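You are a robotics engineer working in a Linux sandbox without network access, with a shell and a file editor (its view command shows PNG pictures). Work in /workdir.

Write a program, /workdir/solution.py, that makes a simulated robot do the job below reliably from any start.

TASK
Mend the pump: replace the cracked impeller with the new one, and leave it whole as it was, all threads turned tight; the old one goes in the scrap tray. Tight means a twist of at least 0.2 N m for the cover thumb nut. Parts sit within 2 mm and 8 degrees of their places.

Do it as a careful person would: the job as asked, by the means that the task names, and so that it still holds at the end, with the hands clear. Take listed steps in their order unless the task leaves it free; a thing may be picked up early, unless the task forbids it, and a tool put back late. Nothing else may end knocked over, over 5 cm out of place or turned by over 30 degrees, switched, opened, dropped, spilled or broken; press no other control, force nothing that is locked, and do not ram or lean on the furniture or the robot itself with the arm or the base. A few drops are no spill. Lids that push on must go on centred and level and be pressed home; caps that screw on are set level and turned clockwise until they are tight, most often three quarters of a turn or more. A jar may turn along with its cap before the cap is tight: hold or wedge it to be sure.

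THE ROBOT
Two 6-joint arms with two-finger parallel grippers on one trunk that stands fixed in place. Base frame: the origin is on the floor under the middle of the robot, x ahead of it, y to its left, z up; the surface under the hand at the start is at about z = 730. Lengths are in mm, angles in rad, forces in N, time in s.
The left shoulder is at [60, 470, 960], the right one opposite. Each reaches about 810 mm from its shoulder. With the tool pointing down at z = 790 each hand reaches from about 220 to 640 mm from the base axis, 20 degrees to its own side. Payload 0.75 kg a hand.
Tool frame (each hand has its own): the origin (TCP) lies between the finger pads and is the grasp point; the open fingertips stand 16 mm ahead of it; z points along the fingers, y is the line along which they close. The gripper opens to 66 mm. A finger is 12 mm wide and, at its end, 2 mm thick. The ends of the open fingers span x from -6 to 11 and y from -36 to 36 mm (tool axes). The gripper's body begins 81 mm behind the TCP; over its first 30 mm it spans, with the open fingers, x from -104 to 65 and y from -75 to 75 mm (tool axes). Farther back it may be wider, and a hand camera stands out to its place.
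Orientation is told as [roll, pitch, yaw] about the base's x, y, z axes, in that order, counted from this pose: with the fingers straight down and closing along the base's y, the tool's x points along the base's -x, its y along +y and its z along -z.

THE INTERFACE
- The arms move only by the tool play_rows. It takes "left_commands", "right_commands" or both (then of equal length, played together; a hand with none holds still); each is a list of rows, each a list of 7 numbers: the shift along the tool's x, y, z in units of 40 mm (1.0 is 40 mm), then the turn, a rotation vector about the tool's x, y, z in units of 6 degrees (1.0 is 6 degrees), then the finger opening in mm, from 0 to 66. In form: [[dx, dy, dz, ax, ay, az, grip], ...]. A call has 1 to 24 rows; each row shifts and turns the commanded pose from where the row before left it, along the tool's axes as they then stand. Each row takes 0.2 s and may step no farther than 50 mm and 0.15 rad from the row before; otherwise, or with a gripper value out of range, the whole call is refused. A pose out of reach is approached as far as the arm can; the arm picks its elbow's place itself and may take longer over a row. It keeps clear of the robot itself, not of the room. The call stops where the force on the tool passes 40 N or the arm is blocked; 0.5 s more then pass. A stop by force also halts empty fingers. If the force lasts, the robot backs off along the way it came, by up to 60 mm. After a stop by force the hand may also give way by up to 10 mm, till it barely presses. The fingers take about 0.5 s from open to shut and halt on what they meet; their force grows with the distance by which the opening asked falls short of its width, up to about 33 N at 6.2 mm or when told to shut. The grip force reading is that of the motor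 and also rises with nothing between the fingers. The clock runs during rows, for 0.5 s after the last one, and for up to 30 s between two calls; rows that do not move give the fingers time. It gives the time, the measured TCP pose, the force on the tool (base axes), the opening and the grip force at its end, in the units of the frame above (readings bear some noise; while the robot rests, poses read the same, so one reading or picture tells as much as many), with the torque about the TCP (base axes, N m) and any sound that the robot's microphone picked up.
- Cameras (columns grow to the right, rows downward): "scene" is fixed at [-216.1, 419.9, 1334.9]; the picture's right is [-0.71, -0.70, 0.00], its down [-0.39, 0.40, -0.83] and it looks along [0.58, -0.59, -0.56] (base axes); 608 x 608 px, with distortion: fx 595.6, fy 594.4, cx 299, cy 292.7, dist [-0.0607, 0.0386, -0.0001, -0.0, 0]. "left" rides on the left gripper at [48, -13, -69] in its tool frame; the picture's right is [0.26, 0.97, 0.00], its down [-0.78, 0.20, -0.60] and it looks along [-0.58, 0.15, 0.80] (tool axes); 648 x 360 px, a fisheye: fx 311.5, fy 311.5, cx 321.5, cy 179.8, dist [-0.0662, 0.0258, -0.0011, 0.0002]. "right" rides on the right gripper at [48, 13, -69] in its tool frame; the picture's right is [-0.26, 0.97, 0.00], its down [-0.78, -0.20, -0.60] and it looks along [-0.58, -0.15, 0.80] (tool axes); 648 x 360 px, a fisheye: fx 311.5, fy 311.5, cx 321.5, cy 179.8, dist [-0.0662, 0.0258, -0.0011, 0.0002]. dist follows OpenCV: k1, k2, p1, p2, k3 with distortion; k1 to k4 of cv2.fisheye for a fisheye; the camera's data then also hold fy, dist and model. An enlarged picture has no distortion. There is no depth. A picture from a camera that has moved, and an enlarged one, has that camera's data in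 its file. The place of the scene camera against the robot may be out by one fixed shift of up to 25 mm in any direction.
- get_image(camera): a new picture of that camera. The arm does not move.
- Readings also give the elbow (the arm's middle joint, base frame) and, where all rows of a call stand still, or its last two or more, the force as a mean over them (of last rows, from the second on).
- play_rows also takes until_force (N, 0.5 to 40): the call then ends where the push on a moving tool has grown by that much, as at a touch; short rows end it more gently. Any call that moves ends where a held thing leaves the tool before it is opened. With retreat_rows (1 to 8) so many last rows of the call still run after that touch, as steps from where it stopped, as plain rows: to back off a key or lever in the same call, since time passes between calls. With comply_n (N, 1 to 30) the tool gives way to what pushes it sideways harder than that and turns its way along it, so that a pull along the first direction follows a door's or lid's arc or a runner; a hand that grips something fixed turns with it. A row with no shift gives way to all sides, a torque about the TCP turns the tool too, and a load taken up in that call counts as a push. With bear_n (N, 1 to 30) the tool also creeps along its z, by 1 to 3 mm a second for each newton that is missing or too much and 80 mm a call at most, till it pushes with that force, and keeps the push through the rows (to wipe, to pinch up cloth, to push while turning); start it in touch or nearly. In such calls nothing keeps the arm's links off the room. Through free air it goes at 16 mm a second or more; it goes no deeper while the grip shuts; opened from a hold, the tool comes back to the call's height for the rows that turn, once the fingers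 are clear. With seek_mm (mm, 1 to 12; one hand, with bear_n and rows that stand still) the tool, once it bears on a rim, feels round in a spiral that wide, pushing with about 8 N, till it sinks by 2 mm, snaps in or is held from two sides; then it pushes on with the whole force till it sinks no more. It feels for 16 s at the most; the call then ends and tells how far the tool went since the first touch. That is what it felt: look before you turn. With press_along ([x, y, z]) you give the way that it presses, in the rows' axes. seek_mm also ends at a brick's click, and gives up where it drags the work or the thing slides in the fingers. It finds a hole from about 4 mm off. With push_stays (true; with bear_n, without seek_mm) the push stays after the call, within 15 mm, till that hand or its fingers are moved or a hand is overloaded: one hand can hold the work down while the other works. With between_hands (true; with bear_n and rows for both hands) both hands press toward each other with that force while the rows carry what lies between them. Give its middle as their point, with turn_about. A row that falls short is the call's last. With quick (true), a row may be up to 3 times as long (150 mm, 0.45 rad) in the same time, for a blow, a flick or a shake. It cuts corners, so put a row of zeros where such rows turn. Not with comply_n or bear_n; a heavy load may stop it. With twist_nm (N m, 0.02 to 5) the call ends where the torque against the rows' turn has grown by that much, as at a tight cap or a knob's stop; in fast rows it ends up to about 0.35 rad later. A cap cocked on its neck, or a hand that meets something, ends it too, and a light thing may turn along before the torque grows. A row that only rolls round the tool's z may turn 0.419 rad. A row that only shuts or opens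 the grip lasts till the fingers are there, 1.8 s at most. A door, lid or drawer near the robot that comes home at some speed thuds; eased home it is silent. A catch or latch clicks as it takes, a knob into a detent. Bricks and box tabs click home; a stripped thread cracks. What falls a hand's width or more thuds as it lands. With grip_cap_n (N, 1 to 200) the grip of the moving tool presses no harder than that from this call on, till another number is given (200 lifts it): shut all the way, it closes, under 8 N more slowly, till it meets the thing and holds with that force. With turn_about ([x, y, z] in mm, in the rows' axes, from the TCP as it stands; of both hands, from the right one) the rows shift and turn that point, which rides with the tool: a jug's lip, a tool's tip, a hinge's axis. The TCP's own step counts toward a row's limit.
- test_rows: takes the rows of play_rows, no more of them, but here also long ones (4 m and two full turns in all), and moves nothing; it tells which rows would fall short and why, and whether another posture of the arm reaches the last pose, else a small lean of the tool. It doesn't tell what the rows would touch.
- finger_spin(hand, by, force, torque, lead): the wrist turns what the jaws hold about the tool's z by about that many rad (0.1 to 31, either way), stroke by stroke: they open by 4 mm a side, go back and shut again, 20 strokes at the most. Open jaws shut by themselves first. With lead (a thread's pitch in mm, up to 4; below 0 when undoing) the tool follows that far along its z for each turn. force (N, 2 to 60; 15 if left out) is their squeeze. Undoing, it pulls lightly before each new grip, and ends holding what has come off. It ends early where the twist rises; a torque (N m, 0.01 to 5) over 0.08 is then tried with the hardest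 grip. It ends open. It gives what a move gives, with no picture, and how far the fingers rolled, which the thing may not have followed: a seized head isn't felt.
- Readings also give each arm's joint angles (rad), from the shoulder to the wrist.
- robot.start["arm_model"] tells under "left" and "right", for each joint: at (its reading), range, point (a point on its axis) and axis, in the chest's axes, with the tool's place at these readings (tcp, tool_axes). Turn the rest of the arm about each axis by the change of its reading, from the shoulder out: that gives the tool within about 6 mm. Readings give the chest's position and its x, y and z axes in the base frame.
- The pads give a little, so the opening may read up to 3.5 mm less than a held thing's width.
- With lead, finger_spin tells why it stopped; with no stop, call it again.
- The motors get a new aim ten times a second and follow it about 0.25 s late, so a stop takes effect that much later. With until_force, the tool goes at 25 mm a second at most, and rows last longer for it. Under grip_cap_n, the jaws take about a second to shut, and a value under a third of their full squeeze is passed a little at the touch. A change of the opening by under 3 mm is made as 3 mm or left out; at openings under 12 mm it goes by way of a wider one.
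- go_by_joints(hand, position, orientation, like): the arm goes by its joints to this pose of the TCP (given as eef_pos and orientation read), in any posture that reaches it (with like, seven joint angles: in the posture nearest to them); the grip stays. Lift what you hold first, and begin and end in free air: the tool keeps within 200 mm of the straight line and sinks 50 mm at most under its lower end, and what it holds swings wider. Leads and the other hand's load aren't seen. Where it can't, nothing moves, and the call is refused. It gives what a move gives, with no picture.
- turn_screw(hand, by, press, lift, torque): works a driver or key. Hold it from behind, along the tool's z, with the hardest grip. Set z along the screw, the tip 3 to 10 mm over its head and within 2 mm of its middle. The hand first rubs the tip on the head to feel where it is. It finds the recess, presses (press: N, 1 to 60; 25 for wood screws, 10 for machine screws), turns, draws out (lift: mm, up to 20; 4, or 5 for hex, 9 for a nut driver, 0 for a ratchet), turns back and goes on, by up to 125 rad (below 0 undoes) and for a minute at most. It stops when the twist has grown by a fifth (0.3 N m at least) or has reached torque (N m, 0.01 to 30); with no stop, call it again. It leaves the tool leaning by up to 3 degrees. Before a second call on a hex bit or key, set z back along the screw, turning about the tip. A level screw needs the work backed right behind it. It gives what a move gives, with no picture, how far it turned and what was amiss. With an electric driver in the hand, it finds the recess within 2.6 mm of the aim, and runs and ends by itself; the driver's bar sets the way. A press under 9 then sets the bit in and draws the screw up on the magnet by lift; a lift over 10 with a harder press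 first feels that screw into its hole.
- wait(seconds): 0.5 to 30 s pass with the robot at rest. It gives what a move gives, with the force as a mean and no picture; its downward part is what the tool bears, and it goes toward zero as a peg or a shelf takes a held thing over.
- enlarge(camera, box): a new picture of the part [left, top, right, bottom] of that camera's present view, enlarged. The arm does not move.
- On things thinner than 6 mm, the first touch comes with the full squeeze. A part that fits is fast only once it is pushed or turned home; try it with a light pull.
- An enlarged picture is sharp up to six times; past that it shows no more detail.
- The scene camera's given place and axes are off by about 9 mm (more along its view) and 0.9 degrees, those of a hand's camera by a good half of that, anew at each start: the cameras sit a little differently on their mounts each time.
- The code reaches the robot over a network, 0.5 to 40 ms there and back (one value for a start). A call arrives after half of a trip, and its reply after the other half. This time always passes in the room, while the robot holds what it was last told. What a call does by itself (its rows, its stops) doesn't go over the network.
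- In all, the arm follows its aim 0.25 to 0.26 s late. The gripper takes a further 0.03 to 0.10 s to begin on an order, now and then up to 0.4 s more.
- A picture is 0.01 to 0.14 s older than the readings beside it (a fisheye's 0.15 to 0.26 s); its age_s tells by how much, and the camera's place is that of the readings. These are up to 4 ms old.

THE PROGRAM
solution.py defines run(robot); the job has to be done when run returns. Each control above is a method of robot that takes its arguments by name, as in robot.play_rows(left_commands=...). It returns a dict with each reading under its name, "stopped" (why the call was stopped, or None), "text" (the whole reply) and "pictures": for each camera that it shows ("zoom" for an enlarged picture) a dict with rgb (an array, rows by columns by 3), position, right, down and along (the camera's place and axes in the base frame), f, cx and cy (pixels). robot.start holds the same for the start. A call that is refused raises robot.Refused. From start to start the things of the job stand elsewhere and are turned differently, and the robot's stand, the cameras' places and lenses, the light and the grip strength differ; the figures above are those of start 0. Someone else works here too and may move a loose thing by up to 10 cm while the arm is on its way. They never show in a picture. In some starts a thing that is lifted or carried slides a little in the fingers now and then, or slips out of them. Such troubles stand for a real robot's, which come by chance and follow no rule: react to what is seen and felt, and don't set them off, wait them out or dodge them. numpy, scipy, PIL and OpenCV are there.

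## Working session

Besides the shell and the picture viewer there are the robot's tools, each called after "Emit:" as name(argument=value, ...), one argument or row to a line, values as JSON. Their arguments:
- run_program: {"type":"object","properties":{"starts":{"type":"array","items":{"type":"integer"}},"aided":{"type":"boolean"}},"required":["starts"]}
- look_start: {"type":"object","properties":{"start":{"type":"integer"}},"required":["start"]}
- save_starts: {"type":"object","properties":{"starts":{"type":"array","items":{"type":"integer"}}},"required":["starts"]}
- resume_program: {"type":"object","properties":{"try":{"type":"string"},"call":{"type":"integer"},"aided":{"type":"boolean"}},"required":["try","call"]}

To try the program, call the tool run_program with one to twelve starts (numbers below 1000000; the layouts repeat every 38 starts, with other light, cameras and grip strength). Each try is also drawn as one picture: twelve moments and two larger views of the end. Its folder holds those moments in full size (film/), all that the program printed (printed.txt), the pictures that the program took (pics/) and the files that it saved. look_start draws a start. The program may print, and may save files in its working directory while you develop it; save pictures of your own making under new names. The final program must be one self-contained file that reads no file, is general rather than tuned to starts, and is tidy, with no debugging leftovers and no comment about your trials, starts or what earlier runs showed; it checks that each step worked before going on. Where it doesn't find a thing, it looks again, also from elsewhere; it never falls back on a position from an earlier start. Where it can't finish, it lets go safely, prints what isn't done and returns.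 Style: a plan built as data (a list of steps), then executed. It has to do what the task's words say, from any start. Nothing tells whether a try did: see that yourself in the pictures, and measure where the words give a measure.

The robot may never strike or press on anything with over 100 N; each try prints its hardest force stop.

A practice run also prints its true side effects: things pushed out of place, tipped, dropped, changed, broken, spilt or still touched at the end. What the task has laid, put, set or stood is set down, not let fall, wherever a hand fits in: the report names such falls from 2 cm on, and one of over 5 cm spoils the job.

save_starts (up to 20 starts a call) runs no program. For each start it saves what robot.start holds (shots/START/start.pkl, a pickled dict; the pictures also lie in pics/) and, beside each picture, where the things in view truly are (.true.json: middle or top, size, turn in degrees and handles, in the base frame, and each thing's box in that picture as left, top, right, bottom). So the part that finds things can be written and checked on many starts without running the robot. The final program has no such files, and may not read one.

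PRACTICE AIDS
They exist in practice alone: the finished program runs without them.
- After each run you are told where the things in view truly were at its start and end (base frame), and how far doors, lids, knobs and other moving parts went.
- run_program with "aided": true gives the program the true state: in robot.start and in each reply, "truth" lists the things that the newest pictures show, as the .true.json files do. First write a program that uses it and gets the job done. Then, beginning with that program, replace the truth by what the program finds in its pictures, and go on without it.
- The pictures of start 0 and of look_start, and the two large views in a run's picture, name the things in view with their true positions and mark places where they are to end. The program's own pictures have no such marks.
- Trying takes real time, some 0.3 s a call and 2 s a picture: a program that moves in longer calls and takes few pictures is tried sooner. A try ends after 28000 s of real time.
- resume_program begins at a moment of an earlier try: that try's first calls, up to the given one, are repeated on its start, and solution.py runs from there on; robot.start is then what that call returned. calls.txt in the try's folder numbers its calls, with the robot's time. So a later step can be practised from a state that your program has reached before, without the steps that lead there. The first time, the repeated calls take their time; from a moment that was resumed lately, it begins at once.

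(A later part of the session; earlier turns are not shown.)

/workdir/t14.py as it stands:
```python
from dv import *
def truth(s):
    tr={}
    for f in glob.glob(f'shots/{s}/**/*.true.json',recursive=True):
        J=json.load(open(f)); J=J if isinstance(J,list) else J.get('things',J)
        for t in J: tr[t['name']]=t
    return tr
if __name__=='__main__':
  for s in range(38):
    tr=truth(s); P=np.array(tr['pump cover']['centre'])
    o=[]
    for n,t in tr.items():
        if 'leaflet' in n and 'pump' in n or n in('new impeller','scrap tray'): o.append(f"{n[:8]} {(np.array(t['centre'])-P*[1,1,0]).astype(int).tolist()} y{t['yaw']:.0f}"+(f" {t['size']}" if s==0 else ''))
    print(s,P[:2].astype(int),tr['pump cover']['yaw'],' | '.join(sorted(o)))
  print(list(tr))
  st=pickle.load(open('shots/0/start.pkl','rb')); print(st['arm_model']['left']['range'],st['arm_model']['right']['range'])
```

```bash
cd /workdir; cat src/f_scene.py
```

```text
# ---------------------------------------------------------------- what is where

TRAVEL_Z = 846.0
PLATFORM = upright((-320, 0, BENCH)), [(500, 900, 1, 105)]
WORK_AREA = np.array([400.0, 20.0, BENCH])


class Scene:
    """The things of the job, where they are thought to be, and the ways of finding that out."""

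    def __init__(self, robot):
        self.robot = robot
        self.arms = [Arm(robot, "left"), Arm(robot, "right")]
        self.pump, self.cover, self.tray = pump_body(), pump_cover(), scrap_tray()
        self.old, self.new = impeller("cracked impeller", DARK, 200), impeller("new impeller", BLUE, 4)
        self.nuts = [thumb_nut("left thumb nut", 1), thumb_nut("right thumb nut", -1)]
        self.things = [self.pump, self.cover, self.tray, self.old, self.new, *self.nuts]
        for thing in self.things:
            thing.pose = upright(WORK_AREA)
        for part in [self.old, self.cover, *self.nuts]:
            part.seated, part.pose = True, self.seat_of(part)

    def seat_of(self, part, yaw=0.0):
        return self.pump.pose @ upright(part.seat.place, yaw)

    def holder(self, thing):
        return next((arm for arm in self.arms if arm.held is thing), None)

    def members(self, thing):
        """A thing and the parts that sit in it."""
        return [thing] + [part for part in self.things if part.seated and thing is self.pump]

    def solids(self, thing):
        solids = list(thing.solids)
        for part in self.members(thing)[1:]:
            if not (self.cover.seated and part in (self.old, self.new)):
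                solids += placed(part.solids, inv(thing.pose) @ part.pose)
        return solids

    def put_at(self, thing, pose):
        change = pose @ inv(thing.pose)
        for member in self.members(thing):
            member.pose, member.lost = change @ member.pose, False

    def backdrop(self, arm, thing):
        """What else the arm's camera has before it."""
        rest = [other for other in self.things if not (other.lost or other in self.members(thing) or self.holder(other))]
        load = [arm.load()] if arm.held not in (None, thing) else []
        return [arm.fingers(), *load, *[(other.solids, inv(arm.camera) @ other.pose) for other in rest]]

    # ---- moving about

    def aloft(self, arm, tool):
        """The pose, raised till the hand and its load pass over everything."""
        points = hand_points(arm.grip)
        if arm.held:
            points = np.vstack([points, carry(arm.hold, arm.held.points)])
        return arm.eased(raised(tool, max(TRAVEL_Z - carry(tool, points)[:, 2].min(), 0)))

    def rise(self, arm):
        goal = self.aloft(arm, arm.pose)
        if goal[2, 3] > arm.pose[2, 3] + 3:
            arm.step(goal, stride=20)

    def rest(self, arm):
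        goal = pointing_down((280, np.sign(arm.shoulder[1]) * 380, 1050), 0)
        if np.linalg.norm(goal[:3, 3] - arm.pose[:3, 3]) > 60:
            self.rise(arm)
            arm.step(goal)

    def travel(self, arm, goal):
        """Go over everything to a pose, with the other arm out of the way."""
        self.rest(self.arms[arm is self.arms[0]])
        if np.linalg.norm(arm.miss(goal, (0, 0, 0)) * (1, 1, 0, 60, 60, 60)) > 10:
            self.rise(arm)
            above = self.aloft(arm, goal)
            if above[2, 3] > goal[2, 3] + 3:
                arm.step(above)
        arm.step(goal, stride=20 if goal[2, 3] < arm.pose[2, 3] - 3 and arm.pose[2, 3] < 920 else 40)

    def view(self, arm, point, height, swing=0.0):
        """Bring the camera so high over a point, looking at it past the open fingers or beside the load."""
        yaw = arm.azimuth(point) + swing
        if arm.held:
            tools = [pointing_down(point, yaw) @ frame((0.3 * height - 48, side * 0.55 * height, 69 - height))
                     for side in (-1, 1)]
        else:
            arm.grip, tools = 66.0, [pointing_down(point, yaw) @ frame((0.3 * height - 48, 0, 69 - height))]
        self.travel(arm, self.aloft(arm, min(tools, key=arm.stretch)))

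    # ---- seeing

    def look(self, arm):
        """Take a picture; check by it how the load is held and, if the pump shows, where the arm is."""
        picture = arm.look()
        if arm.held:
            self.check_hold(arm, picture)
        if not self.pump.lost:
            fit = arm.sight(picture, self.solids(self.pump), self.pump.pose, self.backdrop(arm, self.pump))
            picture.has_pump = fit.sure
            report(self, arm, picture, fit, 'pump', picture.has_pump)  #D
            if picture.has_pump:
                arm.learn(fit)
        return picture

    def check_hold(self, arm, picture):
        """Find how the held thing sits between the fingers; it may have slid and tipped."""
        thing = arm.held
        if arm.empty:
            raise Trouble(f"the {thing} has slipped out of the fingers")
        (solids, guess), about = arm.load(), inv(arm.hold) @ frame(thing.pad)
        others = self.backdrop(arm, thing)
        fit = Fit(picture, solids, guess, spread((2, 0.4, 2), (1, 3, 3)), others, about, (12, 8, 5, 3, 2))
        if fit.support < 0.72:
            starts = [slid(picture, solids, guess @ about @ nudge([0, 0, z, 0, tilt, 0]) @ inv(about), others, 10)
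                      for z in (-8, -4, 0, 4, 8, 12) for tilt in (-0.3, -0.1, 0.1, 0.3)]
            for _, start in sorted(starts, key=lambda start: start[0])[-4:]:
                other = Fit(picture, solids, guess, spread((4, 0.6, 8), (4, 12, 8)), others, about, start=start)
                if other.support > fit.support + 0.06:
                    fit = other
        picture.has_load = fit.good
        report_hold(self, arm, picture, fit)  #D
        if fit.good:
            arm.hold = arm.mount @ fit.pose

    def spot(self, arm, picture, thing, middle, half):
        """Look for a thing anywhere on the bench round a middle."""
        solids, others, fits = self.solids(thing), self.backdrop(arm, thing), []
        for place in likely_places(picture, arm.camera, thing.marks, np.r_[middle[:2], BENCH], half):
            poses = [upright(place, yaw_of(thing.pose) + wrap(yaw, thing.period or 1))
                     for yaw in np.arange(0, thing.period + 0.01, 0.26)]
            starts = [slid(picture, solids, inv(arm.camera) @ pose, others, 12) for pose in poses]
            best = np.argmax([score for score, _ in starts])
            fit = arm.sight(picture, solids, poses[best], others, spread((15, 15, 0.3), (0.2, 0.2, 15)), starts[best][1])
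            report(self, arm, picture, fit, f'spot {thing} {place[:2].round()}', fit.sure)  #D
            if fit.sure and not self.taken(thing, arm.camera @ fit.pose):
                fits.append(fit)
        if fits:
            self.put_at(thing, arm.learn(max(fits, key=lambda fit: fit.support ** 2 * fit.seen)))
        return bool(fits)

    def taken(self, thing, pose):
        """Whether a thing in this pose would stand in another's place."""
        others = [other for other in self.things
                  if not (other.lost or other.seated or other is thing or self.tray in (other, thing) or self.holder(other))]
        return any(gap(pose[None, :3, 3], other.pose, other.bulk) < 3 for other in others)

    def resight(self, arm, thing):
        """Take a new look at a thing that is expected under the hand."""
        picture = self.look(arm)
        if thing.seated:
            if not picture.has_pump:
                self.calibrate(arm)
                raise Trouble("the pump didn't show as expected")
            return
        play = spread((3, 3, 0.3), (0.2, 0.2, 5 if thing.period else 0.1))
        fit = arm.sight(picture, thing.solids, thing.pose, self.backdrop(arm, thing), play)
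        report(self, arm, picture, fit, f'resight {thing}', fit.sure)  #D
        if fit.sure:
            self.put_at(thing, arm.learn(fit))
        elif not self.spot(arm, picture, thing, thing.pose[:3, 3], (150, 150)):
            thing.lost = True
            raise Trouble(f"the {thing} is not where it was")

    def has_left(self, arm, picture, thing):
        """Whether what little shows of a thing says that it isn't in its place any more."""
        fit = arm.sight(picture, thing.solids, thing.pose, self.backdrop(arm, thing), spread((2, 2, 0.3), (0.2, 0.2, 2)))
        report(self, arm, picture, fit, f'still {thing}', fit.support > 0.45)  #D
        return fit.seen > 20 and fit.support < 0.45

    def nearest(self, point, free=False):
        busy = [arm for arm in self.arms if arm.held and not free]
        return min(busy or self.arms, key=lambda arm: np.linalg.norm(point - arm.shoulder))

    def search(self, thing):
        """Look for a thing where it was last, round about that, and then over the whole bench."""
        last = np.r_[thing.pose[:2, 3], BENCH]
        views = [(last, 250, swing) for swing in (0, 1.4, -1.4)] if np.any(last != WORK_AREA) else []
        wide = [WORK_AREA + (x, y, 0) for x in (-110, 70) for y in (140, -140)]
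        wide.sort(key=lambda point: np.linalg.norm(point - last))
        views += [(point, height, swing) for height, swing in ((350, 0.5), (240, -1.2)) for point in wide]
        for point, height, swing in views:
            arm = self.nearest(point)
            self.view(arm, point, height, swing * np.sign(arm.shoulder[1]))
            picture = self.look(arm)
            if self.spot(arm, picture, thing, WORK_AREA, (250, 400)):
                return
        raise Trouble(f"the {thing} can't be found")

    def calibrate(self, arm):
        """Learn an arm's errors from views of the pump."""
        sightings = 0
        for height, swing in ((170, 0.0), (140, 1.0), (150, -1.0), (220, 0.5)):
            self.view(arm, carry(self.pump.pose, UP * FLANGE_Z), height, swing * np.sign(arm.shoulder[1]))
            picture = self.look(arm)
            self.glance(arm, picture)
            sightings += picture.has_pump
            if sightings == 2:
                return
        raise Trouble("the pump can't be made out")

    def glance(self, arm, picture):
        """Note whatever is still to be found in a picture."""
        for thing in (self.pump, self.new, self.tray):
            if thing.lost:
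                self.spot(arm, picture, thing, WORK_AREA, (250, 400))

    def survey(self):
        for arm in self.arms:
            picture = Picture(self.robot.start["pictures"][arm.name])
            if not arm.find_mount(picture):
                self.rest(arm)
                picture = arm.look()
                if not arm.find_mount(picture):
                    raise Trouble(f"the {arm.name} camera can't make out its fingers")
            if self.pump.lost:
                self.spot(arm, picture, self.pump, WORK_AREA, (250, 400))
        if self.pump.lost:
            self.search(self.pump)
        arm = self.nearest(self.pump.pose[:3, 3])
        self.view(arm, carry(self.pump.pose, UP * FLANGE_Z), 190)
        self.pump.lost = True
        if not self.spot(arm, arm.look(), self.pump, self.pump.pose[:3, 3], (100, 100)):
            raise Trouble("the pump can't be made out")
        yaw = wrap(yaw_of(self.pump.pose), np.pi)
        self.put_at(self.pump, upright((*self.pump.pose[:2, 3], BENCH), yaw if abs(yaw) > 0.2 else 0.0))
        for arm in sorted(self.arms, key=lambda other: other is not arm):
            self.calibrate(arm)
        for thing in (self.new, self.tray):
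            if thing.lost:
                self.search(thing)
```

```bash
cd /workdir; cat src/g_job.py src/h_plan.py
```

```text
# ---------------------------------------------------------------- the work

LEANS = (0.0, 0.12, 0.24, 0.36)
YAWS = np.radians(np.arange(0, 360, 15))
FREE_BENCH = (-160, -280), (100, 220)   # corners of the room round the pump, in its frame
SPARE_OPENING = 16.0
GRASP_WITHIN = spread((0.8, 0.8, 1.2), 1)
SEAT_WITHIN = spread((0.45, 0.45, 1.5), (0.7, 0.7, 0.5))
THREAD = 6 * 2 * np.pi      # the turn from tight to free; a turn is 1 mm
SNUG, TIGHT = 0.18, 0.28    # N m at the wrist


class Job(Scene):
    """Choosing how to handle the things, and handling them."""

    # ---- choosing

    def strain(self, arm, tools, thing):
        """How awkward it is to handle a thing in each of these tool poses; infinite where it can't be done."""
        high = tools.copy()
        high[:, 2, 3] = np.maximum(tools[:, 2, 3], TRAVEL_Z + thing.waist + 11)
        stretch, roll = np.maximum(arm.stretch(tools), arm.stretch(high)), np.abs(arm.roll(tools))
        cost = (np.maximum(stretch - 545, 0) / 15) ** 2 + 0.2 * roll ** 2 + 84 * (1 + tools[:, 2, 2])
        able = (stretch < FULL_STRETCH - 2) & (roll < FULL_ROLL + 0.01)
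        cost[~able] = np.inf
        low = able & (tools[:, 2, 3] < BENCH + FLANGE_Z)
        if low.any():
            hands = hand_points(thing.width + SPARE_OPENING) @ tools[low, :3, :3].mT + tools[low, None, :3, 3]
            room = self.room(hands, thing)
            cost[low] += np.where(room < 3, np.inf, np.maximum(25 - room, 0) ** 2 / 40)
        return cost

    def room(self, points, thing):
        """How far each set of points is from everything but the thing."""
        bodies = [(other.pose, other.bulk) for other in self.things
                  if not (other is thing or other.seated or other.lost or self.holder(other))]
        return np.min([gap(points, pose, bulk) for pose, bulk in [PLATFORM, *bodies]], 0)

    def choose(self, thing, targets=None, costs=0.0, ways=None):
        """The best arm, hold and target for a thing, or None. ways: the arms and leans allowed."""
        holder, best = self.holder(thing), (np.inf, None)
        grasps = [(0.0, holder, holder.hold)] if holder else []
        for arm, lean in [] if holder else ways or [(arm, lean) for arm in self.arms for lean in LEANS]:
            holds = [thing.hold(yaw, lean) for yaw in YAWS]
            strains = self.strain(arm, thing.pose @ np.linalg.inv(holds), thing)
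            grasps += [(cost, arm, hold) for cost, hold in zip(strains, holds)]
        for cost, arm, hold in sorted(grasps, key=lambda grasp: grasp[0]):
            if cost + np.min(costs) >= best[0]:
                break
            totals = [cost] if targets is None else cost + costs + self.strain(arm, targets @ inv(hold), thing)
            if min(totals) < best[0]:
                best = min(totals), (arm, hold, None if targets is None else targets[np.argmin(totals)])
        say('choose', thing, best[0], best[1] and (best[1][0].name, targets is not None and best[1][2][:3, 3]))  #D
        return best[1]

    def bare_places(self, thing, shared):
        """Poses on the free bench near the pump, with their costs. shared: both hands are to reach them."""
        places = [(x, y, 0) for x in range(-140, 90, 15) for y in range(-240, 220, 15)]
        poses = np.array([upright(place, yaw) for place in places for yaw in YAWS[::2]])
        points = thing.points @ poses[:, :3, :3].mT + poses[:, None, :3, 3]
        inside = np.all((points[..., :2] > FREE_BENCH[0]) & (points[..., :2] < FREE_BENCH[1]), (1, 2))
        room = self.room(carry(self.pump.pose, points), thing)
        costs = np.maximum(30 - room, 0) ** 2 / 60 + np.linalg.norm(poses[:, :3, 3], axis=1) / 80
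        poses = self.pump.pose @ poses
        for arm in self.arms if shared else ():
            costs += (np.maximum(np.linalg.norm(poses[:, :2, 3] - arm.shoulder[:2], axis=1) - 540, 0) / 10) ** 2
        return poses[inside & (room > 10)], costs[inside & (room > 10)]

    def turning(self, nut):
        """The arm that turns a nut, its lean, and half a stroke: leaning, it reaches farther but turns less."""
        centre = carry(self.seat_of(nut), UP * nut.waist)
        for lean, half in ((0.0, FULL_ROLL), (0.3, 0.95)):
            arm = self.nearest(centre, free=True)
            if arm.stretch(raised(self.nut_grasp(arm, nut, lean, half), 30)) < FULL_STRETCH:
                return arm, lean, half
        raise Trouble(f"the {nut} is out of reach")

    def nut_grasp(self, arm, nut, lean, roll):
        """The tool's pose on a nut that is on its stud."""
        pose = raised(self.seat_of(nut), min(nut.undone, THREAD) / (2 * np.pi))
        return frame(pose[:3, 3]) @ inv(nut.hold(arm.azimuth(pose[:3, 3]) + roll, lean))

    # ---- taking and putting

    def approach(self, arm, thing, hold):
        """Bring the open fingers round a thing, looking on the way."""
        for height in (60, 22):
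            expected = thing.pose
            arm.grip = thing.width + SPARE_OPENING
            self.travel(arm, arm.eased(raised(thing.pose @ inv(hold), height)))
            self.resight(arm, thing)
            if np.linalg.norm(six_of(inv(expected) @ thing.pose) / spread(15, 20)) > 1:
                raise Moved
        arm.step(thing.pose @ inv(hold), stride=8)
        arm.settle(thing.pose @ inv(hold), GRASP_WITHIN)

    def grip(self, arm, thing):
        arm.squeeze(0, grip_cap_n=thing.grip_force)
        if thing.grip_force < 10:
            arm.note(self.robot.wait(seconds=1.5))
        say('grip', thing, brief(arm))  #D
        if not (-9 if thing.soft else -4) < arm.opening - thing.width < 2.5:
            raise Trouble(f"the fingers didn't close on the {thing}")

    def take(self, arm, thing):
        """Lift a gripped thing clear, and see how it is held."""
        hold = inv(arm.pose) @ thing.pose
        arm.held, arm.hold = thing, frame((0, -carry(hold, UP * thing.waist)[1], 0)) @ hold
        clear, thing.seated = thing.seat.entry + 8 if thing.seated else 12, False
        arm.step(raised(arm.pose, clear), stride=4, free=False)
        self.rise(arm)
        self.look(arm)

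    def pick(self, thing, targets=None, costs=0.0, ways=None):
        """Get a thing into a hand that can bring it to one of the targets; tell the arm and that target."""
        for _ in range(8):
            if thing.lost:
                self.search(thing)
            choice = self.choose(thing, targets, costs, ways)
            if choice is None:
                return None
            arm, hold, target = choice
            if arm.held:
                return arm, target
            try:
                self.approach(arm, thing, hold)
            except Moved:
                continue
            self.grip(arm, thing)
            self.take(arm, thing)
        raise Trouble(f"the {thing} can't be picked up")

    def fetch(self, thing, targets=None, costs=0.0, ways=None):
        """As pick, but if need be the thing is first set down where either hand can take it anew."""
        choice = self.pick(thing, targets, costs, ways)
        if choice is None:
            self.lay_aside(thing, shared=True)
            choice = self.pick(thing, targets, costs, ways)
        if choice is None:
            raise Trouble(f"no hand can bring the {thing} there")
        return choice

    def release(self, arm):
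        """Open the fingers and draw them up."""
        thing = arm.held
        thing.pose = arm.pose @ arm.hold
        arm.held = None
        arm.squeeze(thing.width + SPARE_OPENING, grip_cap_n=200)
        arm.step(arm.eased(raised(arm.pose, 35)), stride=10)

    def set_down(self, arm, target, into=None):
        """Lower the held thing till it stands, let go and see that it stands there."""
        thing = arm.held
        self.travel(arm, raised(target, 25) @ inv(arm.hold))
        picture = self.look(arm)
        if into and self.has_left(arm, picture, into):
            raise Moved
        arm.step(raised(target, 5) @ inv(arm.hold), stride=8)
        arm.step(raised(target, -3) @ inv(arm.hold), stride=3, free=False)
        say('down', thing, self.height_over(arm, target), brief(arm))  #D
        if self.height_over(arm, target) > 7:
            raise Trouble(f"something is in the way of the {thing}")
        self.release(arm)
        thing.pose = upright((*thing.pose[:2, 3], target[2, 3]), yaw_of(thing.pose))
        self.resight(arm, thing)

    def lay_aside(self, thing, shared=False):
        choice = self.pick(thing, *self.bare_places(thing, shared))
        if choice is None:
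            raise Trouble(f"there is no way to lay the {thing} aside")
        self.set_down(*choice)

    def scrap(self, thing):
        """Set a thing down in the tray."""
        tray = self.tray
        for _ in range(5):
            if tray.lost:
                self.search(tray)
            if not (thing.lost or self.holder(thing)) and gap(thing.pose[None, :3, 3], tray.pose, tray.bulk) < -5:
                return
            places = np.array([upright((0, 0, 4), yaw) for yaw in YAWS])
            arm, _ = self.fetch(thing, tray.pose @ places)
            self.view(arm, tray.pose[:3, 3], 220)
            self.resight(arm, tray)
            with suppress(Moved):
                self.set_down(*self.fetch(thing, tray.pose @ places), into=tray)
        raise Trouble(f"the {thing} isn't in the tray")

    # ---- fitting

    def height_over(self, arm, target):
        return (arm.pose @ arm.hold)[2, 3] - target[2, 3]

    def enter(self, arm, target):
        """Line the held part up just over its guide and sink it; tell whether the guide has taken it."""
        entry = arm.held.seat.entry
        arm.step(raised(target, entry + 5) @ inv(arm.hold), stride=5)
        arm.settle(raised(target, entry) @ inv(arm.hold), SEAT_WITHIN, arm.hold[:3, 3], short=4)
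        for depth in (4.5, 6.5):
            arm.sink(self.height_over(arm, target) - entry + depth)
            say('  sink', six_of(inv(target) @ arm.pose @ arm.hold) / spread(1, 1), truth_of(arm.held), brief(arm))  #D
            if self.height_over(arm, target) < entry - 2:
                return True
        return False

    def lower(self, arm, target):
        """Feel down the guide in short steps; tell whether the held part gets to the end of it."""
        stalls, rest = 0, arm.held.seat.rest
        while stalls < 2 and self.height_over(arm, target) > rest + 0.5:
            before = self.height_over(arm, target)
            arm.step(raised(target, max(before - 6, rest - 3) - 2 * stalls) @ inv(arm.hold), stride=3, free=False)
            stalls = stalls + 1 if before - self.height_over(arm, target) < 1.5 else 0
            say('  lower', six_of(inv(target) @ arm.pose @ arm.hold) / spread(1, 1), truth_of(arm.held), brief(arm))  #D
        return self.height_over(arm, target) < rest + 2.5

    def insert(self, arm, target):
        """Bring the held part onto its guide and down it, trying a little to each side if it catches."""
        part = arm.held
        seat = part.seat
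        if part is self.cover:
            above = raised(target, seat.entry + 20) @ inv(arm.hold)
            self.travel(arm, arm.eased(min((above @ frame((0, y, 0)) for y in (-60, 60)), key=arm.stretch)))
            self.look(arm)
        self.travel(arm, raised(target, seat.entry + 14) @ inv(arm.hold))
        for x, y in ((0, 0), (0, 0), (0, 0), (1, 0), (-1, 0), (0, 1), (0, -1), (1, 1), (-1, -1), (1, -1), (-1, 1)):
            self.look(arm)
            aim = frame((x, y, 0)) @ target
            if self.enter(arm, aim) and self.lower(arm, aim):
                return
            arm.step(raised(arm.pose, seat.entry + 12 - self.height_over(arm, target)), stride=4, free=False)
        raise Trouble(f"the {part} doesn't go on")

    def fit(self, part):
        """Put a part on its shaft or studs."""
        targets = np.array([self.seat_of(part, yaw) for yaw in np.arange(0, 6.28, part.seat.period)])
        arm, target = self.fetch(part, targets)
        self.insert(arm, target)
        self.release(arm)
        part.seated, part.pose, part.undone = True, raised(target, part.seat.rest), part.seat.rest * 2 * np.pi
        self.check_seated(arm, part)

    def check_seated(self, arm, part):
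        picture = self.look(arm)
        fit = arm.sight(picture, part.solids, part.pose, self.backdrop(arm, part), spread((1, 1, 2), (1, 1, 3)))
        error = six_of(inv(part.pose) @ arm.camera @ fit.pose)
        report(self, arm, picture, fit, f'seated {part} {error / spread(1, 1)}', fit.good)  #D

    # ---- the nuts

    def stroke(self, arm, nut, angle, **options):
        centre = carry(nut.pose, UP * nut.waist)
        return arm.swing(centre, angle, **options)

    def regrip(self, arm, nut, lean, start, roll):
        """Let go of a nut, turn the hand back from one roll to another and grip again."""
        arm.squeeze(nut.width + 10)
        self.stroke(arm, nut, start - roll)
        arm.settle(self.nut_grasp(arm, nut, lean, start), spread((1.3, 1.3, 2), 1.5))
        self.grip(arm, nut)

    def reach_nut(self, arm, nut, lean, roll):
        self.approach(arm, nut, inv(self.nut_grasp(arm, nut, lean, roll)) @ nut.pose)
        self.grip(arm, nut)

    def unscrew(self, nut):
        """Turn a nut back till a light pull lifts it off."""
        if not nut.seated:
            return
        arm, lean, half = self.turning(nut)
        self.reach_nut(arm, nut, lean, -half)
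        for _ in range(int(THREAD / half)):
            self.stroke(arm, nut, 2 * half)
            say('stroke', nut.undone / 6.283, arm.twist, truth_of(nut), brief(arm))  #D
            if arm.twist > -SNUG:
                nut.undone += 2 * half
            nut.pose = raised(self.seat_of(nut), min(nut.undone, THREAD) / (2 * np.pi))
            if nut.undone > THREAD + 2.5:
                gripped = arm.pose
                arm.step(raised(gripped, 13), stride=3, free=False)
                rise = arm.pose[2, 3] - gripped[2, 3]
                say('pull', rise, truth_of(nut), brief(arm))  #D
                if rise > 5.5:
                    nut.pose = raised(nut.pose, rise)
                    return self.take(arm, nut)
                arm.step(gripped, stride=3, free=False)
            self.regrip(arm, nut, lean, -half, half)
        raise Trouble(f"the {nut} doesn't come off")

    def screw_on(self, nut):
        """Turn a nut down, the last of the way in short pulls, till the wrist feels it tight."""
        arm, lean, half = self.turning(nut)
        self.reach_nut(arm, nut, lean, half)
        roll, twists = half, []
        while min(twists[-2:] + [0] * (len(twists) < 2)) < TIGHT and len(twists) < 7:
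            if nut.undone < -THREAD / 2:
                raise Trouble(f"the {nut} doesn't get tight")
            if roll < 0.15 - half:
                self.regrip(arm, nut, lean, half, roll)
                roll = half
            angle = min(roll + half, 0.15 if twists else max(nut.undone - 4.5, 0.35))
            if not self.stroke(arm, nut, -angle, **({"twist_nm": 0.3} if angle > 0.5 else {})):
                angle = roll - arm.roll(arm.pose)
                nut.undone = min(nut.undone, angle)
            roll, nut.undone = roll - angle, nut.undone - angle
            twists = twists + [arm.twist] if arm.twist > SNUG else []
            say('screw', nut.undone / 6.283, arm.twist, truth_of(nut), brief(arm))  #D
        nut.undone, nut.pose = 0.0, self.seat_of(nut)
        arm.squeeze(nut.width + SPARE_OPENING)
        arm.step(arm.eased(raised(arm.pose, 35)), stride=10)
        self.check_seated(arm, nut)

    # ---- ending

    def clear_hands(self):
        for arm in self.arms:
            self.rest(arm)

    def recover(self):
        """After a trouble: see what is still held, let go of the rest, and lift the hands."""
        for arm in self.arms:
            arm.note(self.robot.wait(seconds=1.5))
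            if arm.held and arm.empty:
                arm.held.lost, arm.held.pose, arm.held = True, arm.pose @ arm.hold, None
            if not arm.held and arm.grip < 10:
                arm.squeeze(arm.opening + 12, grip_cap_n=200)
            self.rise(arm)
# ---------------------------------------------------------------- the plan

TRIES = 5


def make_plan(job):
    """The steps: what each is to bring about, the method that does it, and its arguments."""
    plan = [("find the pump, the new impeller and the scrap tray", job.survey)]
    for nut in job.nuts:
        plan += [(f"unscrew the {nut}", job.unscrew, nut), (f"lay the {nut} aside", job.lay_aside, nut)]
    plan += [("lay the cover aside", job.lay_aside, job.cover),
             ("put the cracked impeller in the scrap tray", job.scrap, job.old),
             ("fit the new impeller", job.fit, job.new),
             ("fit the cover", job.fit, job.cover)]
    for nut in job.nuts:
        plan += [(f"set the {nut} on its stud", job.fit, nut), (f"screw the {nut} tight", job.screw_on, nut)]
    return plan + [("move the hands clear", job.clear_hands)]


def attempt(job, aim, method, *arguments):
    """Do a step, again and again if it meets trouble; tell whether it was done."""
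    for count in range(TRIES):
        try:
            if count:
                job.recover()
            method(*arguments)
            return True
        except (Trouble, job.robot.Refused) as trouble:
            print(f"Trying to {aim}: {trouble}.")
            say('TROUBLE', aim, trouble)  #D
    return False


def run(robot):
    robot = dev_robot(robot)  #D
    job = Job(robot)
    plan = make_plan(job)
    plan = dev_plan(job, plan)  #D
    while plan and attempt(job, *plan[0]):
        dev_done(job, plan)  #D
        plan.pop(0)
    if plan:
        attempt(job, "let go safely", job.recover)
        print("Not done: " + "; ".join(step[0] for step in plan) + ".")
    else:
        print("The pump is mended.")
```

```bash
cd /workdir; cat devtools.py; cat dv.py; cat t20.py; cat mont.py; cat sim.py; ls runs | tail -30
```

```text
import pickle, time, os, glob, json
np.set_printoptions(precision=2,suppress=True,linewidth=200)
_out=None; _spy=None
def say(*a):
    global _out
    if _out is None: _out=open('dev.txt','w')
    print(f'[{_spy.n} {_spy.t:.0f}s]' if _spy else '',*[round(x,2) if isinstance(x,float) else x for x in a],file=_out,flush=True)
def _raw(f):
    d=json.load(open(f[:-4]+'.json')); d['rgb']=cv2.imread(f)[...,::-1].copy(); return d
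class Spy:
    def __init__(s,robot,resume=None):
        global _spy
        _spy=s; s._r=robot; s.Refused=robot.Refused; s.n=0; s.t=0; s.old=[]; s.f=open('log.pkl','wb'); s.known={}; s.truth=None
        s.start=robot.start
        if resume:
            e=pickle.load(open(f'/workdir/runs/{resume[0]}/log.pkl','rb')); s.start=dict(e['r'])
            s.start['pictures']={k:dict(v,rgb=cv2.imdecode(v['rgb'],1)) for k,v in e['pics'].items()}
        s._add('start',{},s.start)
        if resume: s.n=resume[1]
    def _add(s,name,kw,r):
        rr={k:v for k,v in r.items() if k!='pictures'}; s.t=r.get('time_s',s.t); s.truth=r.get('truth') or s.truth
        pics={k:dict(v,rgb=cv2.imencode('.png',v['rgb'])[1]) for k,v in (r.get('pictures') or {}).items()}
        pickle.dump(dict(n=s.n,name=name,kw=kw,r=rr,pics=pics,state=state_of(_job) if pics and _job else None),s.f); s.f.flush()
    def __getattr__(s,name):
        def f(**kw):
            s.n+=1
            r=getattr(s._r,name)(**kw); s._add(name,kw,r); return r
        return f
_job=None
def state_of(job):
    return dict(arms=[{k:(v.name if k=='held' and v else v) for k,v in vars(a).items() if k not in('robot','reply')} for a in job.arms],
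                things=[{k:v for k,v in vars(t).items() if k in('seated','lost','pose','undone','flipped','tries')} for t in job.things])
def load_state(job,st):
    for t,d in zip(job.things,st['things']): vars(t).update(d)
    for a,d in zip(job.arms,st['arms']):
        vars(a).update(d); a.held=next((t for t in job.things if t.name==d['held']),None)
def dev_robot(robot): return Spy(robot,RESUME)
def dev_plan(job,plan):
    global _job
    _job=job
    if RESUME:
        st=pickle.load(open(f'/workdir/runs/{RESUME[0]}/state{RESUME[1]}.pkl','rb')); load_state(job,st)
        plan=plan[len(plan)-st['left']:]
    if STEPS: 
        global _cut
        _cut=max(len(plan)-STEPS,0); plan=plan[:STEPS]
    if 'experiment' in globals(): plan=[('experiment',experiment,job)]
    return plan
_cut=0
def dev_done(job,plan):
    st=state_of(job); st['left']=len(plan)-1+_cut; pickle.dump(st,open(f'state{_spy.n}.pkl','wb')); say('DONE',plan[0][0],'cpu',time.process_time())
_names={'left thumb nut':'cover thumb nut','right thumb nut':'cover thumb nut','cover':'pump cover'}
def truth_of(thing):
    c=[t for t in _spy.truth or [] if t['name']==_names.get(thing.name,thing.name)]
    if not c: return ''
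    arm=_job.holder(thing); P=arm.pose@arm.hold if arm else thing.pose
    t=min(c,key=lambda t:np.linalg.norm(np.array(t['centre'])-P[:3,3]))
    return f"T({t['centre'][0]:.0f},{t['centre'][1]:.0f},{t['centre'][2]:.0f} y{wrap(t['yaw']+90,360):.0f} t{t['tilt']})"
def pose_text(P): return f"({P[0,3]:.1f},{P[1,3]:.1f},{P[2,3]:.1f} y{np.degrees(yaw_of(P)):.1f} t{np.degrees(tilt_of(P)):.1f})"
def report(job,arm,picture,fit,name,ok):
    cam=arm.true_pose(arm.joints,fit.lesson[0])@arm.mount; d=six_of(inv(arm.pose)@arm.true_pose(arm.joints,fit.lesson[0]))/spread(1,1)
    th=next((t for t in job.things[1:] if t.name in name),None)
    say(arm.name[0],name,'OK' if ok else 'no',f'{fit.support:.2f}/{fit.seen:.0f}','arm',d.round(1),pose_text(cam@fit.pose) if name!='pump' else '',truth_of(th) if th else '')
    _draw(picture,fit)
def report_hold(job,arm,picture,fit):
    H=arm.mount@fit.pose; w=carry(H,UP*arm.held.waist)
    say(arm.name[0],'hold',arm.held,f'{fit.support:.2f}/{fit.seen:.0f}','waist',w.round(1),'change',(turn_of(H@inv(arm.hold))*57.3).round(1),pose_text(arm.pose@H),truth_of(arm.held),'open',arm.opening)
    _draw(picture,fit)
def _draw(p,fit):
    p.fits=getattr(p,'fits',[])+[fit]; draw(p,p.fits,'')
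def draw(p,fits,name,sc=2):
    if _spy.old: return
    im=cv2.resize(np.clip(p.rgb[...,::-1]*170,0,255).astype(np.uint8),None,fx=sc,fy=sc,interpolation=cv2.INTER_CUBIC)
    for f in fits:
        if not hasattr(f,'misses'): continue
        px=p.project(carry(f.pose,f.edges.points))
        for q,m,c in zip(px,f.misses,f.clear):
            cv2.circle(im,tuple(np.round(((q+.5)*sc-.5)*16).astype(int)),16,(0,255,0) if c>.25 and abs(m)<1.2 else (255,0,255),-1,cv2.LINE_AA,4)
    cv2.putText(im,f'{_spy.n} {name}',(10,30),0,1,(0,255,255),2)
    cv2.imwrite(f'fit{_spy.n:04d}.jpg',im)
def brief(a):
    r,h=a.reply,a.name
    return f"F={r[h+'_ft_force']} M={r[h+'_moment']} open={r[h+'_opening']} ff={r[h+'_finger_force']} lag={(a.lag*1000).round()}"
import glob,json,pickle,sys,copy,time
from mont import mont
def say(*a): pass
for f in sorted(glob.glob('src/[a-y]_*.py')): exec(compile(open(f).read(),f,'exec'))
np.set_printoptions(precision=2,suppress=True,linewidth=200)
def loadraw(f):
    d=json.load(open(f[:-4]+'.json')); d['rgb']=cv2.imread(f)[...,::-1].copy(); return d
def loadpic(f):
    d=loadraw(f); p=Picture(d); p.raw=d['rgb']; return p
def loadlog(d):
    f=open(d+'/log.pkl','rb'); L=[]
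    while True:
        try: e=pickle.load(f)
        except Exception: break
        L+= e if isinstance(e,list) else [e]
    return L
class FakeRobot:
    def __init__(s,d,L=None):
        s.start=dict((L or loadlog(d))[0]['r']); s.start['pictures']={h:loadraw(f'{d}/pics/000_{h}.png') for h in('left','right','scene')}
shifted=placed
def draw(p,fits,sc=2,box=None):
    im=cv2.resize(p.raw[...,::-1],None,fx=sc,fy=sc,interpolation=cv2.INTER_CUBIC)
    for f in fits:
        if not hasattr(f,'misses'): continue
        px=p.project(carry(f.pose,f.edges.points))
        for q,m,c in zip(px,f.misses,f.clear):
            cv2.circle(im,tuple(np.round(((q+.5)*sc-.5)*16).astype(int)),16,(0,255,0) if c>.25 and abs(m)<1.2 else (255,0,255),-1,cv2.LINE_AA,4)
    if box: im=im[box[1]*sc:box[3]*sc,box[0]*sc:box[2]*sc]
    return im
def classim(p):
    pal=np.array([[160,160,160],[0,200,255],[255,80,0],[0,0,255],[0,0,0],[0,0,0],[0,0,0],[0,0,0]],np.float32)
    return (p.colours@pal).clip(0,255).astype(np.uint8)
def plot(series,size=(520,400),title=''):
    im=np.full((size[1],size[0],3),255,np.uint8); A=np.vstack([np.c_[x,y] for x,y in series]); lo,hi=A.min(0),A.max(0); hi=np.maximum(hi,lo+1e-9)
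    f=lambda p:(int(45+(p[0]-lo[0])/(hi[0]-lo[0])*(size[0]-60)),int(size[1]-25-(p[1]-lo[1])/(hi[1]-lo[1])*(size[1]-45)))
    for k in(0,1):
        st=10**np.floor(np.log10((hi[k]-lo[k])/2)); st*=1 if (hi[k]-lo[k])/st<10 else 2
        for v in np.arange(np.ceil(lo[k]/st),hi[k]/st)*st:
            a,b=(lo.copy(),hi.copy()); a[k]=b[k]=v; cv2.line(im,f(a),f(b),(120,)*3 if abs(v)<1e-9 else (225,)*3)
            cv2.putText(im,'%g'%round(v,5),(f(a)[0]-10,size[1]-8) if k==0 else (2,f(a)[1]+4),0,.38,(0,0,0))
    C=[(255,0,0),(0,140,0),(0,0,255),(200,0,200),(0,160,200),(0,0,0),(160,160,0),(100,100,255)]
    for i,(x,y) in enumerate(series):
        for p in zip(x,y): cv2.circle(im,f(p),2,C[i%8],-1)
    cv2.putText(im,title,(50,13),0,.45,(0,0,0)); return im
def logpic(e):
    v=list(e['pics'].values())[0]; d=dict(v,rgb=cv2.imdecode(v['rgb'],1)); p=Picture(d); p.raw=d['rgb']; return p
def wire(p,polys,pose,im=None,sc=1,col=(0,255,0)):
    if im is None: im=cv2.resize(p.raw[...,::-1],None,fx=sc,fy=sc,interpolation=cv2.INTER_CUBIC)
    for P in polys:
        px=(p.project(carry(pose,P))+.5)*sc-.5
        cv2.polylines(im,[np.round(px*16).astype(np.int32)],True,col,1,cv2.LINE_AA,4)
    return im
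def ring(o,z): return np.c_[o,np.full(len(o),z)]
def fake(L):
    R=FakeRobot.__new__(FakeRobot); R.start=dict(L[0]['r']); R.start['pictures']={k:dict(v,rgb=cv2.imdecode(v['rgb'],1)) for k,v in L[0]['pics'].items()}; return R
def tpose(t): return upright(np.array(t['centre'])-[0,0,t['size'][2]/2],np.radians(t['yaw']+90))
def joblog(d):
    L=loadlog(d); job=Job(fake(L)); return {e['n']:e for e in L},job
def at(job,L,n):
    "the job's state when picture n was taken"
    e=L[n]; st=e['state']
    for t,d in zip(job.things,st['things']): vars(t).update(d)
    for a,d in zip(job.arms,st['arms']):
        vars(a).update(d); a.held=next((t for t in job.things if t.name==d['held']),None)
    return job.arms[e['kw']['camera']=='right'],logpic(e)
for _n in('report','report_hold','truth_of','brief','dev_done'): globals()[_n]=lambda *a:''
import sys
from dv import *
L={e['n']:e for e in loadlog('runs/'+sys.argv[1])}
for n in range(int(sys.argv[2]),int(sys.argv[3])+1):
    e=L[n]; r=e['r']; kw={k:(len(v) if isinstance(v,list) else v) for k,v in e['kw'].items()}
    h='left' if 'left_commands' in e['kw'] or e['kw'].get('camera')=='left' else 'right'
    h=sys.argv[4] if len(sys.argv)>4 else h
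    if 'time_s' not in r: print(n,e['name'],kw); continue
    print(n,e['name'],kw,r.get('time_s'),r[h+'_eef_pos'],r[h+'_ft_force'],'open',r[h+'_opening'],'ff',r[h+'_finger_force'],r['stopped'],[k for k in r if 'sound' in k and r[k]], r.get('sound'))
    if '-t' in sys.argv: print(r['text'])
import sys,cv2,numpy as np
def mont(files,out,cols,w=None):
    ims=[cv2.imread(f) if isinstance(f,str) else f for f in files]
    if w: ims=[cv2.resize(i,(w,int(i.shape[0]*w/i.shape[1])),interpolation=cv2.INTER_AREA if w<i.shape[1] else cv2.INTER_CUBIC) for i in ims]
    H=max(i.shape[0] for i in ims);W=max(i.shape[1] for i in ims)
    rows=(len(ims)+cols-1)//cols
    o=np.zeros((rows*H,cols*W,3),np.uint8)
    for k,i in enumerate(ims):
        o[k//cols*H:k//cols*H+i.shape[0],k%cols*W:k%cols*W+i.shape[1]]=i
    cv2.imwrite(out,o)
if __name__=='__main__':
    mont(sys.argv[4:],sys.argv[1],int(sys.argv[2]),int(sys.argv[3]) or None)
# kinematic dry run of the plan on the saved layouts
from t14 import *
LOG=[]
def say(*a):
    if a[0] in('choose','TROUBLE'): LOG.append(' '.join(f'{x:.1f}' if isinstance(x,float) else str(x) for x in a))
import dv; dv.say=say
for n in('report','report_hold','truth_of','brief','dev_done'): setattr(dv,n,lambda *a:'')
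dv.six=None
class Fake:
    Refused=KeyError
    def __init__(s,st): s.start=st; s.r={k:v for k,v in st.items() if k!='pictures'}; s.t=0; s.c={}; s.smax=0; s.gmin=(99,'')
    def wait(s,seconds): s.t+=seconds; return s.r
    def play_rows(s,left_commands=None,right_commands=None,**o):
        a=s.job.arms[left_commands is None]; rows=left_commands or right_commands; n=a.name; s.t+=.5+.2*len(rows)
        for r in rows: assert np.linalg.norm(r[:3])*40<=50 and (np.linalg.norm(r[3:6])*6<=8.59 or np.linalg.norm(r[:5])<1e-5 and abs(r[5])*6<24),r
        j=a.joints; C=s.c.get(n,a.reading)
        for r in rows: C=C@nudge(np.array(r[:6])*spread(40,6)); j=a.solve(C,j)
        s.c[n]=C; j=np.clip(a.joints,j-LAGS[1],j-LAGS[0]); P=a.forward(j)[0]; s.smax=max(s.smax,a.stretch(P)); assert abs(j[5])<3 and abs(j[3])<3,j
        s.r=dict(s.r,stopped=None,text=''); s.r[n+'_eef_pos']=P[:3,3]; s.r[n+'_orientation']=Rotation.from_matrix(P[:3,:3]@FINGERS_DOWN).as_euler('xyz'); s.r[n+'_joint angles']=np.insert(j,2,0)
        near=min([t for t in s.job.things if t.width and not(t in(s.job.old,s.job.new) and t.seated and s.job.cover.seated)],key=lambda t:np.linalg.norm(carry(t.pose,UP*t.waist)-carry(P,t.pad)))
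        s.r[n+'_finger_force']=30; t=a.held or near; s.r[n+'_opening']=max(a.grip,t.width-1); s.r[n+'_moment']=[0,0,.35 if t.undone<.4 and 'nut' in t.name and s.job.new.seated else 0]
        if P[2,3]<800:
            g=s.job.room(carry(P,hand_points(s.r[n+'_opening'])),t); s.gmin=min(s.gmin,(round(float(g),1),t.name))
        return s.r
def look(self,arm):
    arm.robot.t+=.5
    if arm.held: arm.held.pose=arm.pose@arm.hold
    p=type('P',(),dict(has_pump=True,has_load=True))(); return p
Scene.look=look; Scene.resight=lambda s,a,t:look(s,a); Job.check_seated=lambda *a:None; Scene.has_left=lambda *a:False
for s in map(int,sys.argv[2:]) if len(sys.argv)>2 else range(38):
    tr=truth(s); R=Fake(pickle.load(open(f'shots/{s}/start.pkl','rb'))); job=R.job=Job(R); LOG.clear(); t0=time.time()
    job.put_at(job.pump,upright((*tr['pump cover']['centre'][:2],730))); job.put_at(job.new,tpose(tr['new impeller'])); job.put_at(job.tray,tpose(tr['scrap tray']))
    plan=make_plan(job)[1:]
    for a in job.arms: job.calibrate(a)
    while plan and attempt(job,*plan[0]): LOG.append(f'DONE {plan.pop(0)[0]} {R.t:.0f}')
    print(s,job.pump.pose[:2,3],'left',len(plan),f't={R.t:.0f} smax={R.smax:.0f} gap={R.gmin} cpu={time.time()-t0:.0f}',[job.turning(n)[1] for n in job.nuts],'choices',sum(l.startswith('choose') for l in LOG),'inf',[l.split(' inf')[0][7:] for l in LOG if ' inf' in l],flush=True)
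    if sys.argv[1]=='v': print('\n'.join(LOG))
015_start0
016_start0
017_start0
018_start0
019_start0
020_start0
021_start0
021_start1
021_start14
021_start22
021_start23
021_start25
021_start3
021_start31
021_start34
021_start36
021_start7
021_start8
022_start0
022_start1
022_start7
023_start0
024_start0
025_start1
025_start7
025_start8
026_start17
026_start4
026_start6
026_start8
```

```bash
cd /workdir; python t20.py 026_start4 150 175 right; grep -n "" runs/026_start4/dev.txt | sed -n '/\[14[0-9] /,/\[18[0-9] /p' | cut -c1-260; ls runs/026_start4 runs/026_start4/film
```

```text
150 play_rows {'right_commands': 9} 285.0 [446.5, -3.4, 847.7] [2.4, 2.7, -8.4] open 28.7 ff 32.9 None [] None
151 play_rows {'right_commands': 4} 286.4 [444.3, -5.6, 859.8] [1.0, -1.1, -6.4] open 28.7 ff 33.0 None [] None
152 wait {'seconds': 0.5} 287.4 [444.5, -5.4, 860.5] [-0.3, -0.2, -6.4] open 28.7 ff 32.6 None [] None
153 get_image {'camera': 'right'}
154 play_rows {'right_commands': 3} 289.2 [442.9, -6.8, 869.3] [1.4, 1.8, -6.6] open 28.7 ff 33.1 None [] None
155 play_rows {'right_commands': 6} 290.9 [354.5, -134.6, 876.8] [6.7, 6.9, -4.2] open 28.7 ff 32.9 None [] None
156 play_rows {'right_commands': 7} 292.9 [354.8, -135.7, 783.8] [0.3, 1.7, 0.5] open 28.7 ff 33.1 None [] None
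157 wait {'seconds': 0.5} 293.9 [355.0, -136.0, 783.2] [1.1, 2.1, 0.0] open 28.7 ff 33.0 None [] None
158 get_image {'camera': 'right'}
159 play_rows {'right_commands': 5} 296.2 [357.1, -134.1, 767.2] [-2.9, -1.1, 12.8] open 27.4 ff 33.5 None [] None
160 play_rows {'right_commands': 8} 298.3 [362.3, -129.4, 767.1] [-9.0, -12.2, 25.1] open 26.9 ff 32.7 None [] None
161 wait {'seconds': 1.5} 300.4 [362.6, -129.0, 767.1] [-9.4, -10.0, 24.7] open 26.8 ff 32.9 None [] None
162 wait {'seconds': 1.5} 302.4 [362.8, -128.8, 767.1] [-8.2, -10.0, 24.4] open 26.8 ff 33.3 None [] None
163 play_rows {'right_commands': 8} 304.5 [361.8, -129.9, 870.5] [-0.7, -0.1, -7.3] open 26.8 ff 33.3 None [] None
164 play_rows {'right_commands': 3} 305.8 [354.3, -137.8, 870.2] [6.3, 7.3, -5.1] open 26.6 ff 33.4 None [] None
165 play_rows {'right_commands': 7} 307.8 [355.0, -137.9, 776.4] [1.2, 1.7, 0.3] open 26.6 ff 32.8 None [] None
166 wait {'seconds': 0.5} 308.8 [354.7, -138.1, 776.1] [1.5, 1.5, 0.5] open 26.6 ff 32.9 None [] None
167 get_image {'camera': 'right'}
168 play_rows {'right_commands': 5} 311.8 [356.6, -136.9, 766.9] [-6.0, -6.0, 19.3] open 26.6 ff 33.1 None [] None
169 play_rows {'right_commands': 8} 314.3 [360.3, -131.8, 760.3] [-1.3, 0.3, 0.3] open 0.0 ff 23.6 stopped in row 8 (right hand): the force on the tool passed its limit at 40 N (the readings are from after the stop); the commanded pose is now the measured one [] None
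170 wait {'seconds': 1.5} 316.4 [360.4, -131.8, 760.4] [-0.4, -0.8, -1.4] open 0.0 ff 23.3 None [] None
171 wait {'seconds': 1.5} 318.4 [360.4, -131.7, 760.5] [0.0, -0.3, -0.8] open 0.0 ff 23.1 None [] None
172 play_rows {'right_commands': 2, 'grip_cap_n': 200} 319.5 [360.4, -131.6, 760.6] [-3.9, -3.5, -0.6] open 12.0 ff 0.0 None [] None
173 play_rows {'right_commands': 8} 321.7 [361.0, -130.4, 868.8] [-1.5, -1.2, -4.8] open 12.0 ff 0.0 None [] None
174 play_rows {'right_commands': 5} 323.4 [341.3, -151.1, 914.7] [-1.6, -0.9, -5.0] open 66.0 ff 0.0 None [] None
175 wait {'seconds': 0.5} 324.4 [341.4, -151.0, 915.2] [-1.0, -1.1, -4.5] open 66.0 ff 0.0 None [] None
96:[140 271s] r pump OK 0.70/270 arm [ 0.1  0.2  0.  -0.   0.   0.1]  
97:[140 271s] r resight right thumb nut OK 0.72/164 arm [ 0. -0. -0. -0.  0. -0.] (333.3,-39.5,730.0 y-149.9 t0.0) T(343,-33,737 y-110 t0)
98:[140 271s] DONE lay the right thumb nut aside cpu 26.0
99:[140 271s] choose cover 8.36 ('right', array([ 347.44, -145.62,  730.  ]))
100:[144 277s] r pump OK 0.90/261 arm [-0.3 -0.1  0.   0.  -0.2  0.1]  
101:[147 280s] r pump OK 0.85/285 arm [-0.2  0.3  0.2  0.  -0.1  0.1]  
102:[148 282s]    settled 0 [ 0.27 -0.44 -0.6 ] [-0.12  0.07  0.26]
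103:[149 283s] grip cover F=[7.4, 9.6, 4.4] M=[-0.38, 0.18, -0.07] open=28.7 ff=33.1 lag=[  1. -13.   1.   2.   3.   1.]
104:[153 287s] r hold cover 0.83/205 waist [ 2.1 -0.2 11. ] change [ 0.  -0.3 -0.2] (439.7,-14.1,834.5 y0.1 t1.4) T(447,-8,846 y0 t1) open 28.7
105:[153 287s] r pump OK 0.86/170 arm [-0.2 -0.2  0.1 -0.   0.1 -0. ]  
106:[153 287s] choose cover 4.47 ('right', array([ 347.44, -145.62,  730.  ]))
107:[158 294s] r hold cover 0.91/237 waist [ 2.1 -0.2 10.9] change [-0.1  0.2  0.1] (347.7,-144.6,758.3 y-0.4 t0.4) T(356,-139,769 y-1 t0) open 28.7
108:[158 294s] r pump no 0.52/227 arm [ 1.  -0.4 -0.2  0.1  0.2  0.1]  
109:[160 298s] down cover 12.22 F=[-9.0, -12.2, 25.1] M=[-0.12, 0.09, 0.0] open=26.9 ff=32.7 lag=[ 1. 45. -1.  3. -0.  2.]
110:[160 298s] TROUBLE lay the cover aside something is in the way of the cover
111:[163 304s] choose cover 4.53 ('right', array([ 347.44, -145.62,  730.  ]))
112:[167 309s] r hold cover 0.42/231 waist [ 9.   0.5 18.1] change [-5.2  2.2  0.8] (342.1,-149.5,742.8 y0.2 t5.9) T(348,-149,750 y0 t1) open 26.6
113:[167 309s] r pump no 0.57/137 arm [ 0.5 -0.5  0.7 -0.   0.2  0. ]  
114:[169 314s] STOP stopped in row 8 (right hand): the force on the tool passed its limit at 40 N (the readings are from after the stop); the commanded pose is now the measured one
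115:[169 314s] TROUBLE lay the cover aside stopped in row 8 (right hand): the force on the tool passed its limit at 40 N (the readings are from after the stop); the commanded pose is now the measured one
116:[176 324s] r pump OK 0.73/422 arm [-0.3 -0.5 -0.7  0.  -0.1  0.1]  
117:[176 324s] r spot cover [ 330. -162.] OK 1.00/162 arm [ 0.  -0.   0.1 -0.  -0.  -0. ] (335.2,-157.3,730.0 y1.3 t0.0) T(344,-152,741 y1 t0)
118:[176 324s] r spot cover [468.  24.] no 0.43/8 arm [ 0. -0. -0. -0.  0. -0.] (478.8,26.9,730.0 y20.0 t0.0) T(344,-152,741 y1 t0)
119:[176 324s] r spot cover [508. 112.] no 0.00/0 arm [ 2.9  0.3  0.4  0.  -0.7  0.1] (502.8,111.6,729.3 y59.6 t0.2) T(344,-152,741 y1 t0)
120:[176 324s] r spot cover [ 340. -114.] no 0.11/200 arm [ 0.  0. -0. -0.  0.  0.] (349.6,-127.2,730.0 y-50.1 t0.0) T(344,-152,741 y1 t0)
121:[176 324s] choose cover 2.24 ('right', array([ 332.44, -130.62,  730.  ]))
122:[179 330s] r pump OK 0.95/143 arm [ 0.8 -0.3  0.1  0.   0.1  0. ]  
123:[179 330s] r resight cover OK 0.99/277 arm [-0.  -0.   0.1 -0.  -0.   0. ] (334.7,-158.3,730.0 y1.5 t0.0) T(344,-152,741 y1 t0)
124:[182 333s] r pump OK 0.89/124 arm [ 0.3 -0.1  0.5  0.   0.2 -0.1]  
runs/026_start4:
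calls.txt
dev.txt
film
film.png
fit0000.jpg
fit0004.jpg
fit0007.jpg
fit0010.jpg
fit0014.jpg
fit0017.jpg
fit0022.jpg
fit0025.jpg
fit0067.jpg
fit0072.jpg
fit0078.jpg
fit0083.jpg
fit0086.jpg
fit0129.jpg
fit0134.jpg
fit0140.jpg
fit0144.jpg
fit0147.jpg
fit0153.jpg
fit0158.jpg
fit0167.jpg
fit0176.jpg
fit0179.jpg
fit0182.jpg
fit0188.jpg
fit0192.jpg
fit0198.jpg
fit0203.jpg
fit0206.jpg
fit0215.jpg
fit0219.jpg
fit0223.jpg
fit0229.jpg
fit0235.jpg
fit0238.jpg
fit0246.jpg
fit0251.jpg
fit0268.jpg
fit0272.jpg
fit0275.jpg
fit0281.jpg
fit0285.jpg
fit0290.jpg
fit0305.jpg
fit0310.jpg
fit0313.jpg
fit0321.jpg
fit0326.jpg
fit0338.jpg
fit0347.jpg
fit0350.jpg
fit0353.jpg
fit0404.jpg
fit0409.jpg
fit0412.jpg
fit0420.jpg
fit0425.jpg
fit0437.jpg
fit0449.jpg
fit0456.jpg
fit0471.jpg
fit0474.jpg
fit0477.jpg
fit0537.jpg
log.pkl
pics
printed.txt
solution.py
state129.pkl
state140.pkl
state17.pkl
state198.pkl
state229.pkl
state268.pkl
state305.pkl
state347.pkl
state404.pkl
state471.pkl
state537.pkl
state538.pkl
state67.pkl
state78.pkl

runs/026_start4/film:
00_0s.png
01_50s.png
02_74s.png
03_111s.png
04_145s.png
05_208s.png
06_261s.png
07_361s.png
08_447s.png
09_614s.png
10_718s.png
11_840s.png
```

```bash
cd /workdir; python mont.py v/a.png 2 900 runs/026_start4/fit0158.jpg runs/026_start4/fit0167.jpg runs/026_start4/fit0176.jpg runs/026_start4/fit0179.jpg
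```

```text
(no output)
```

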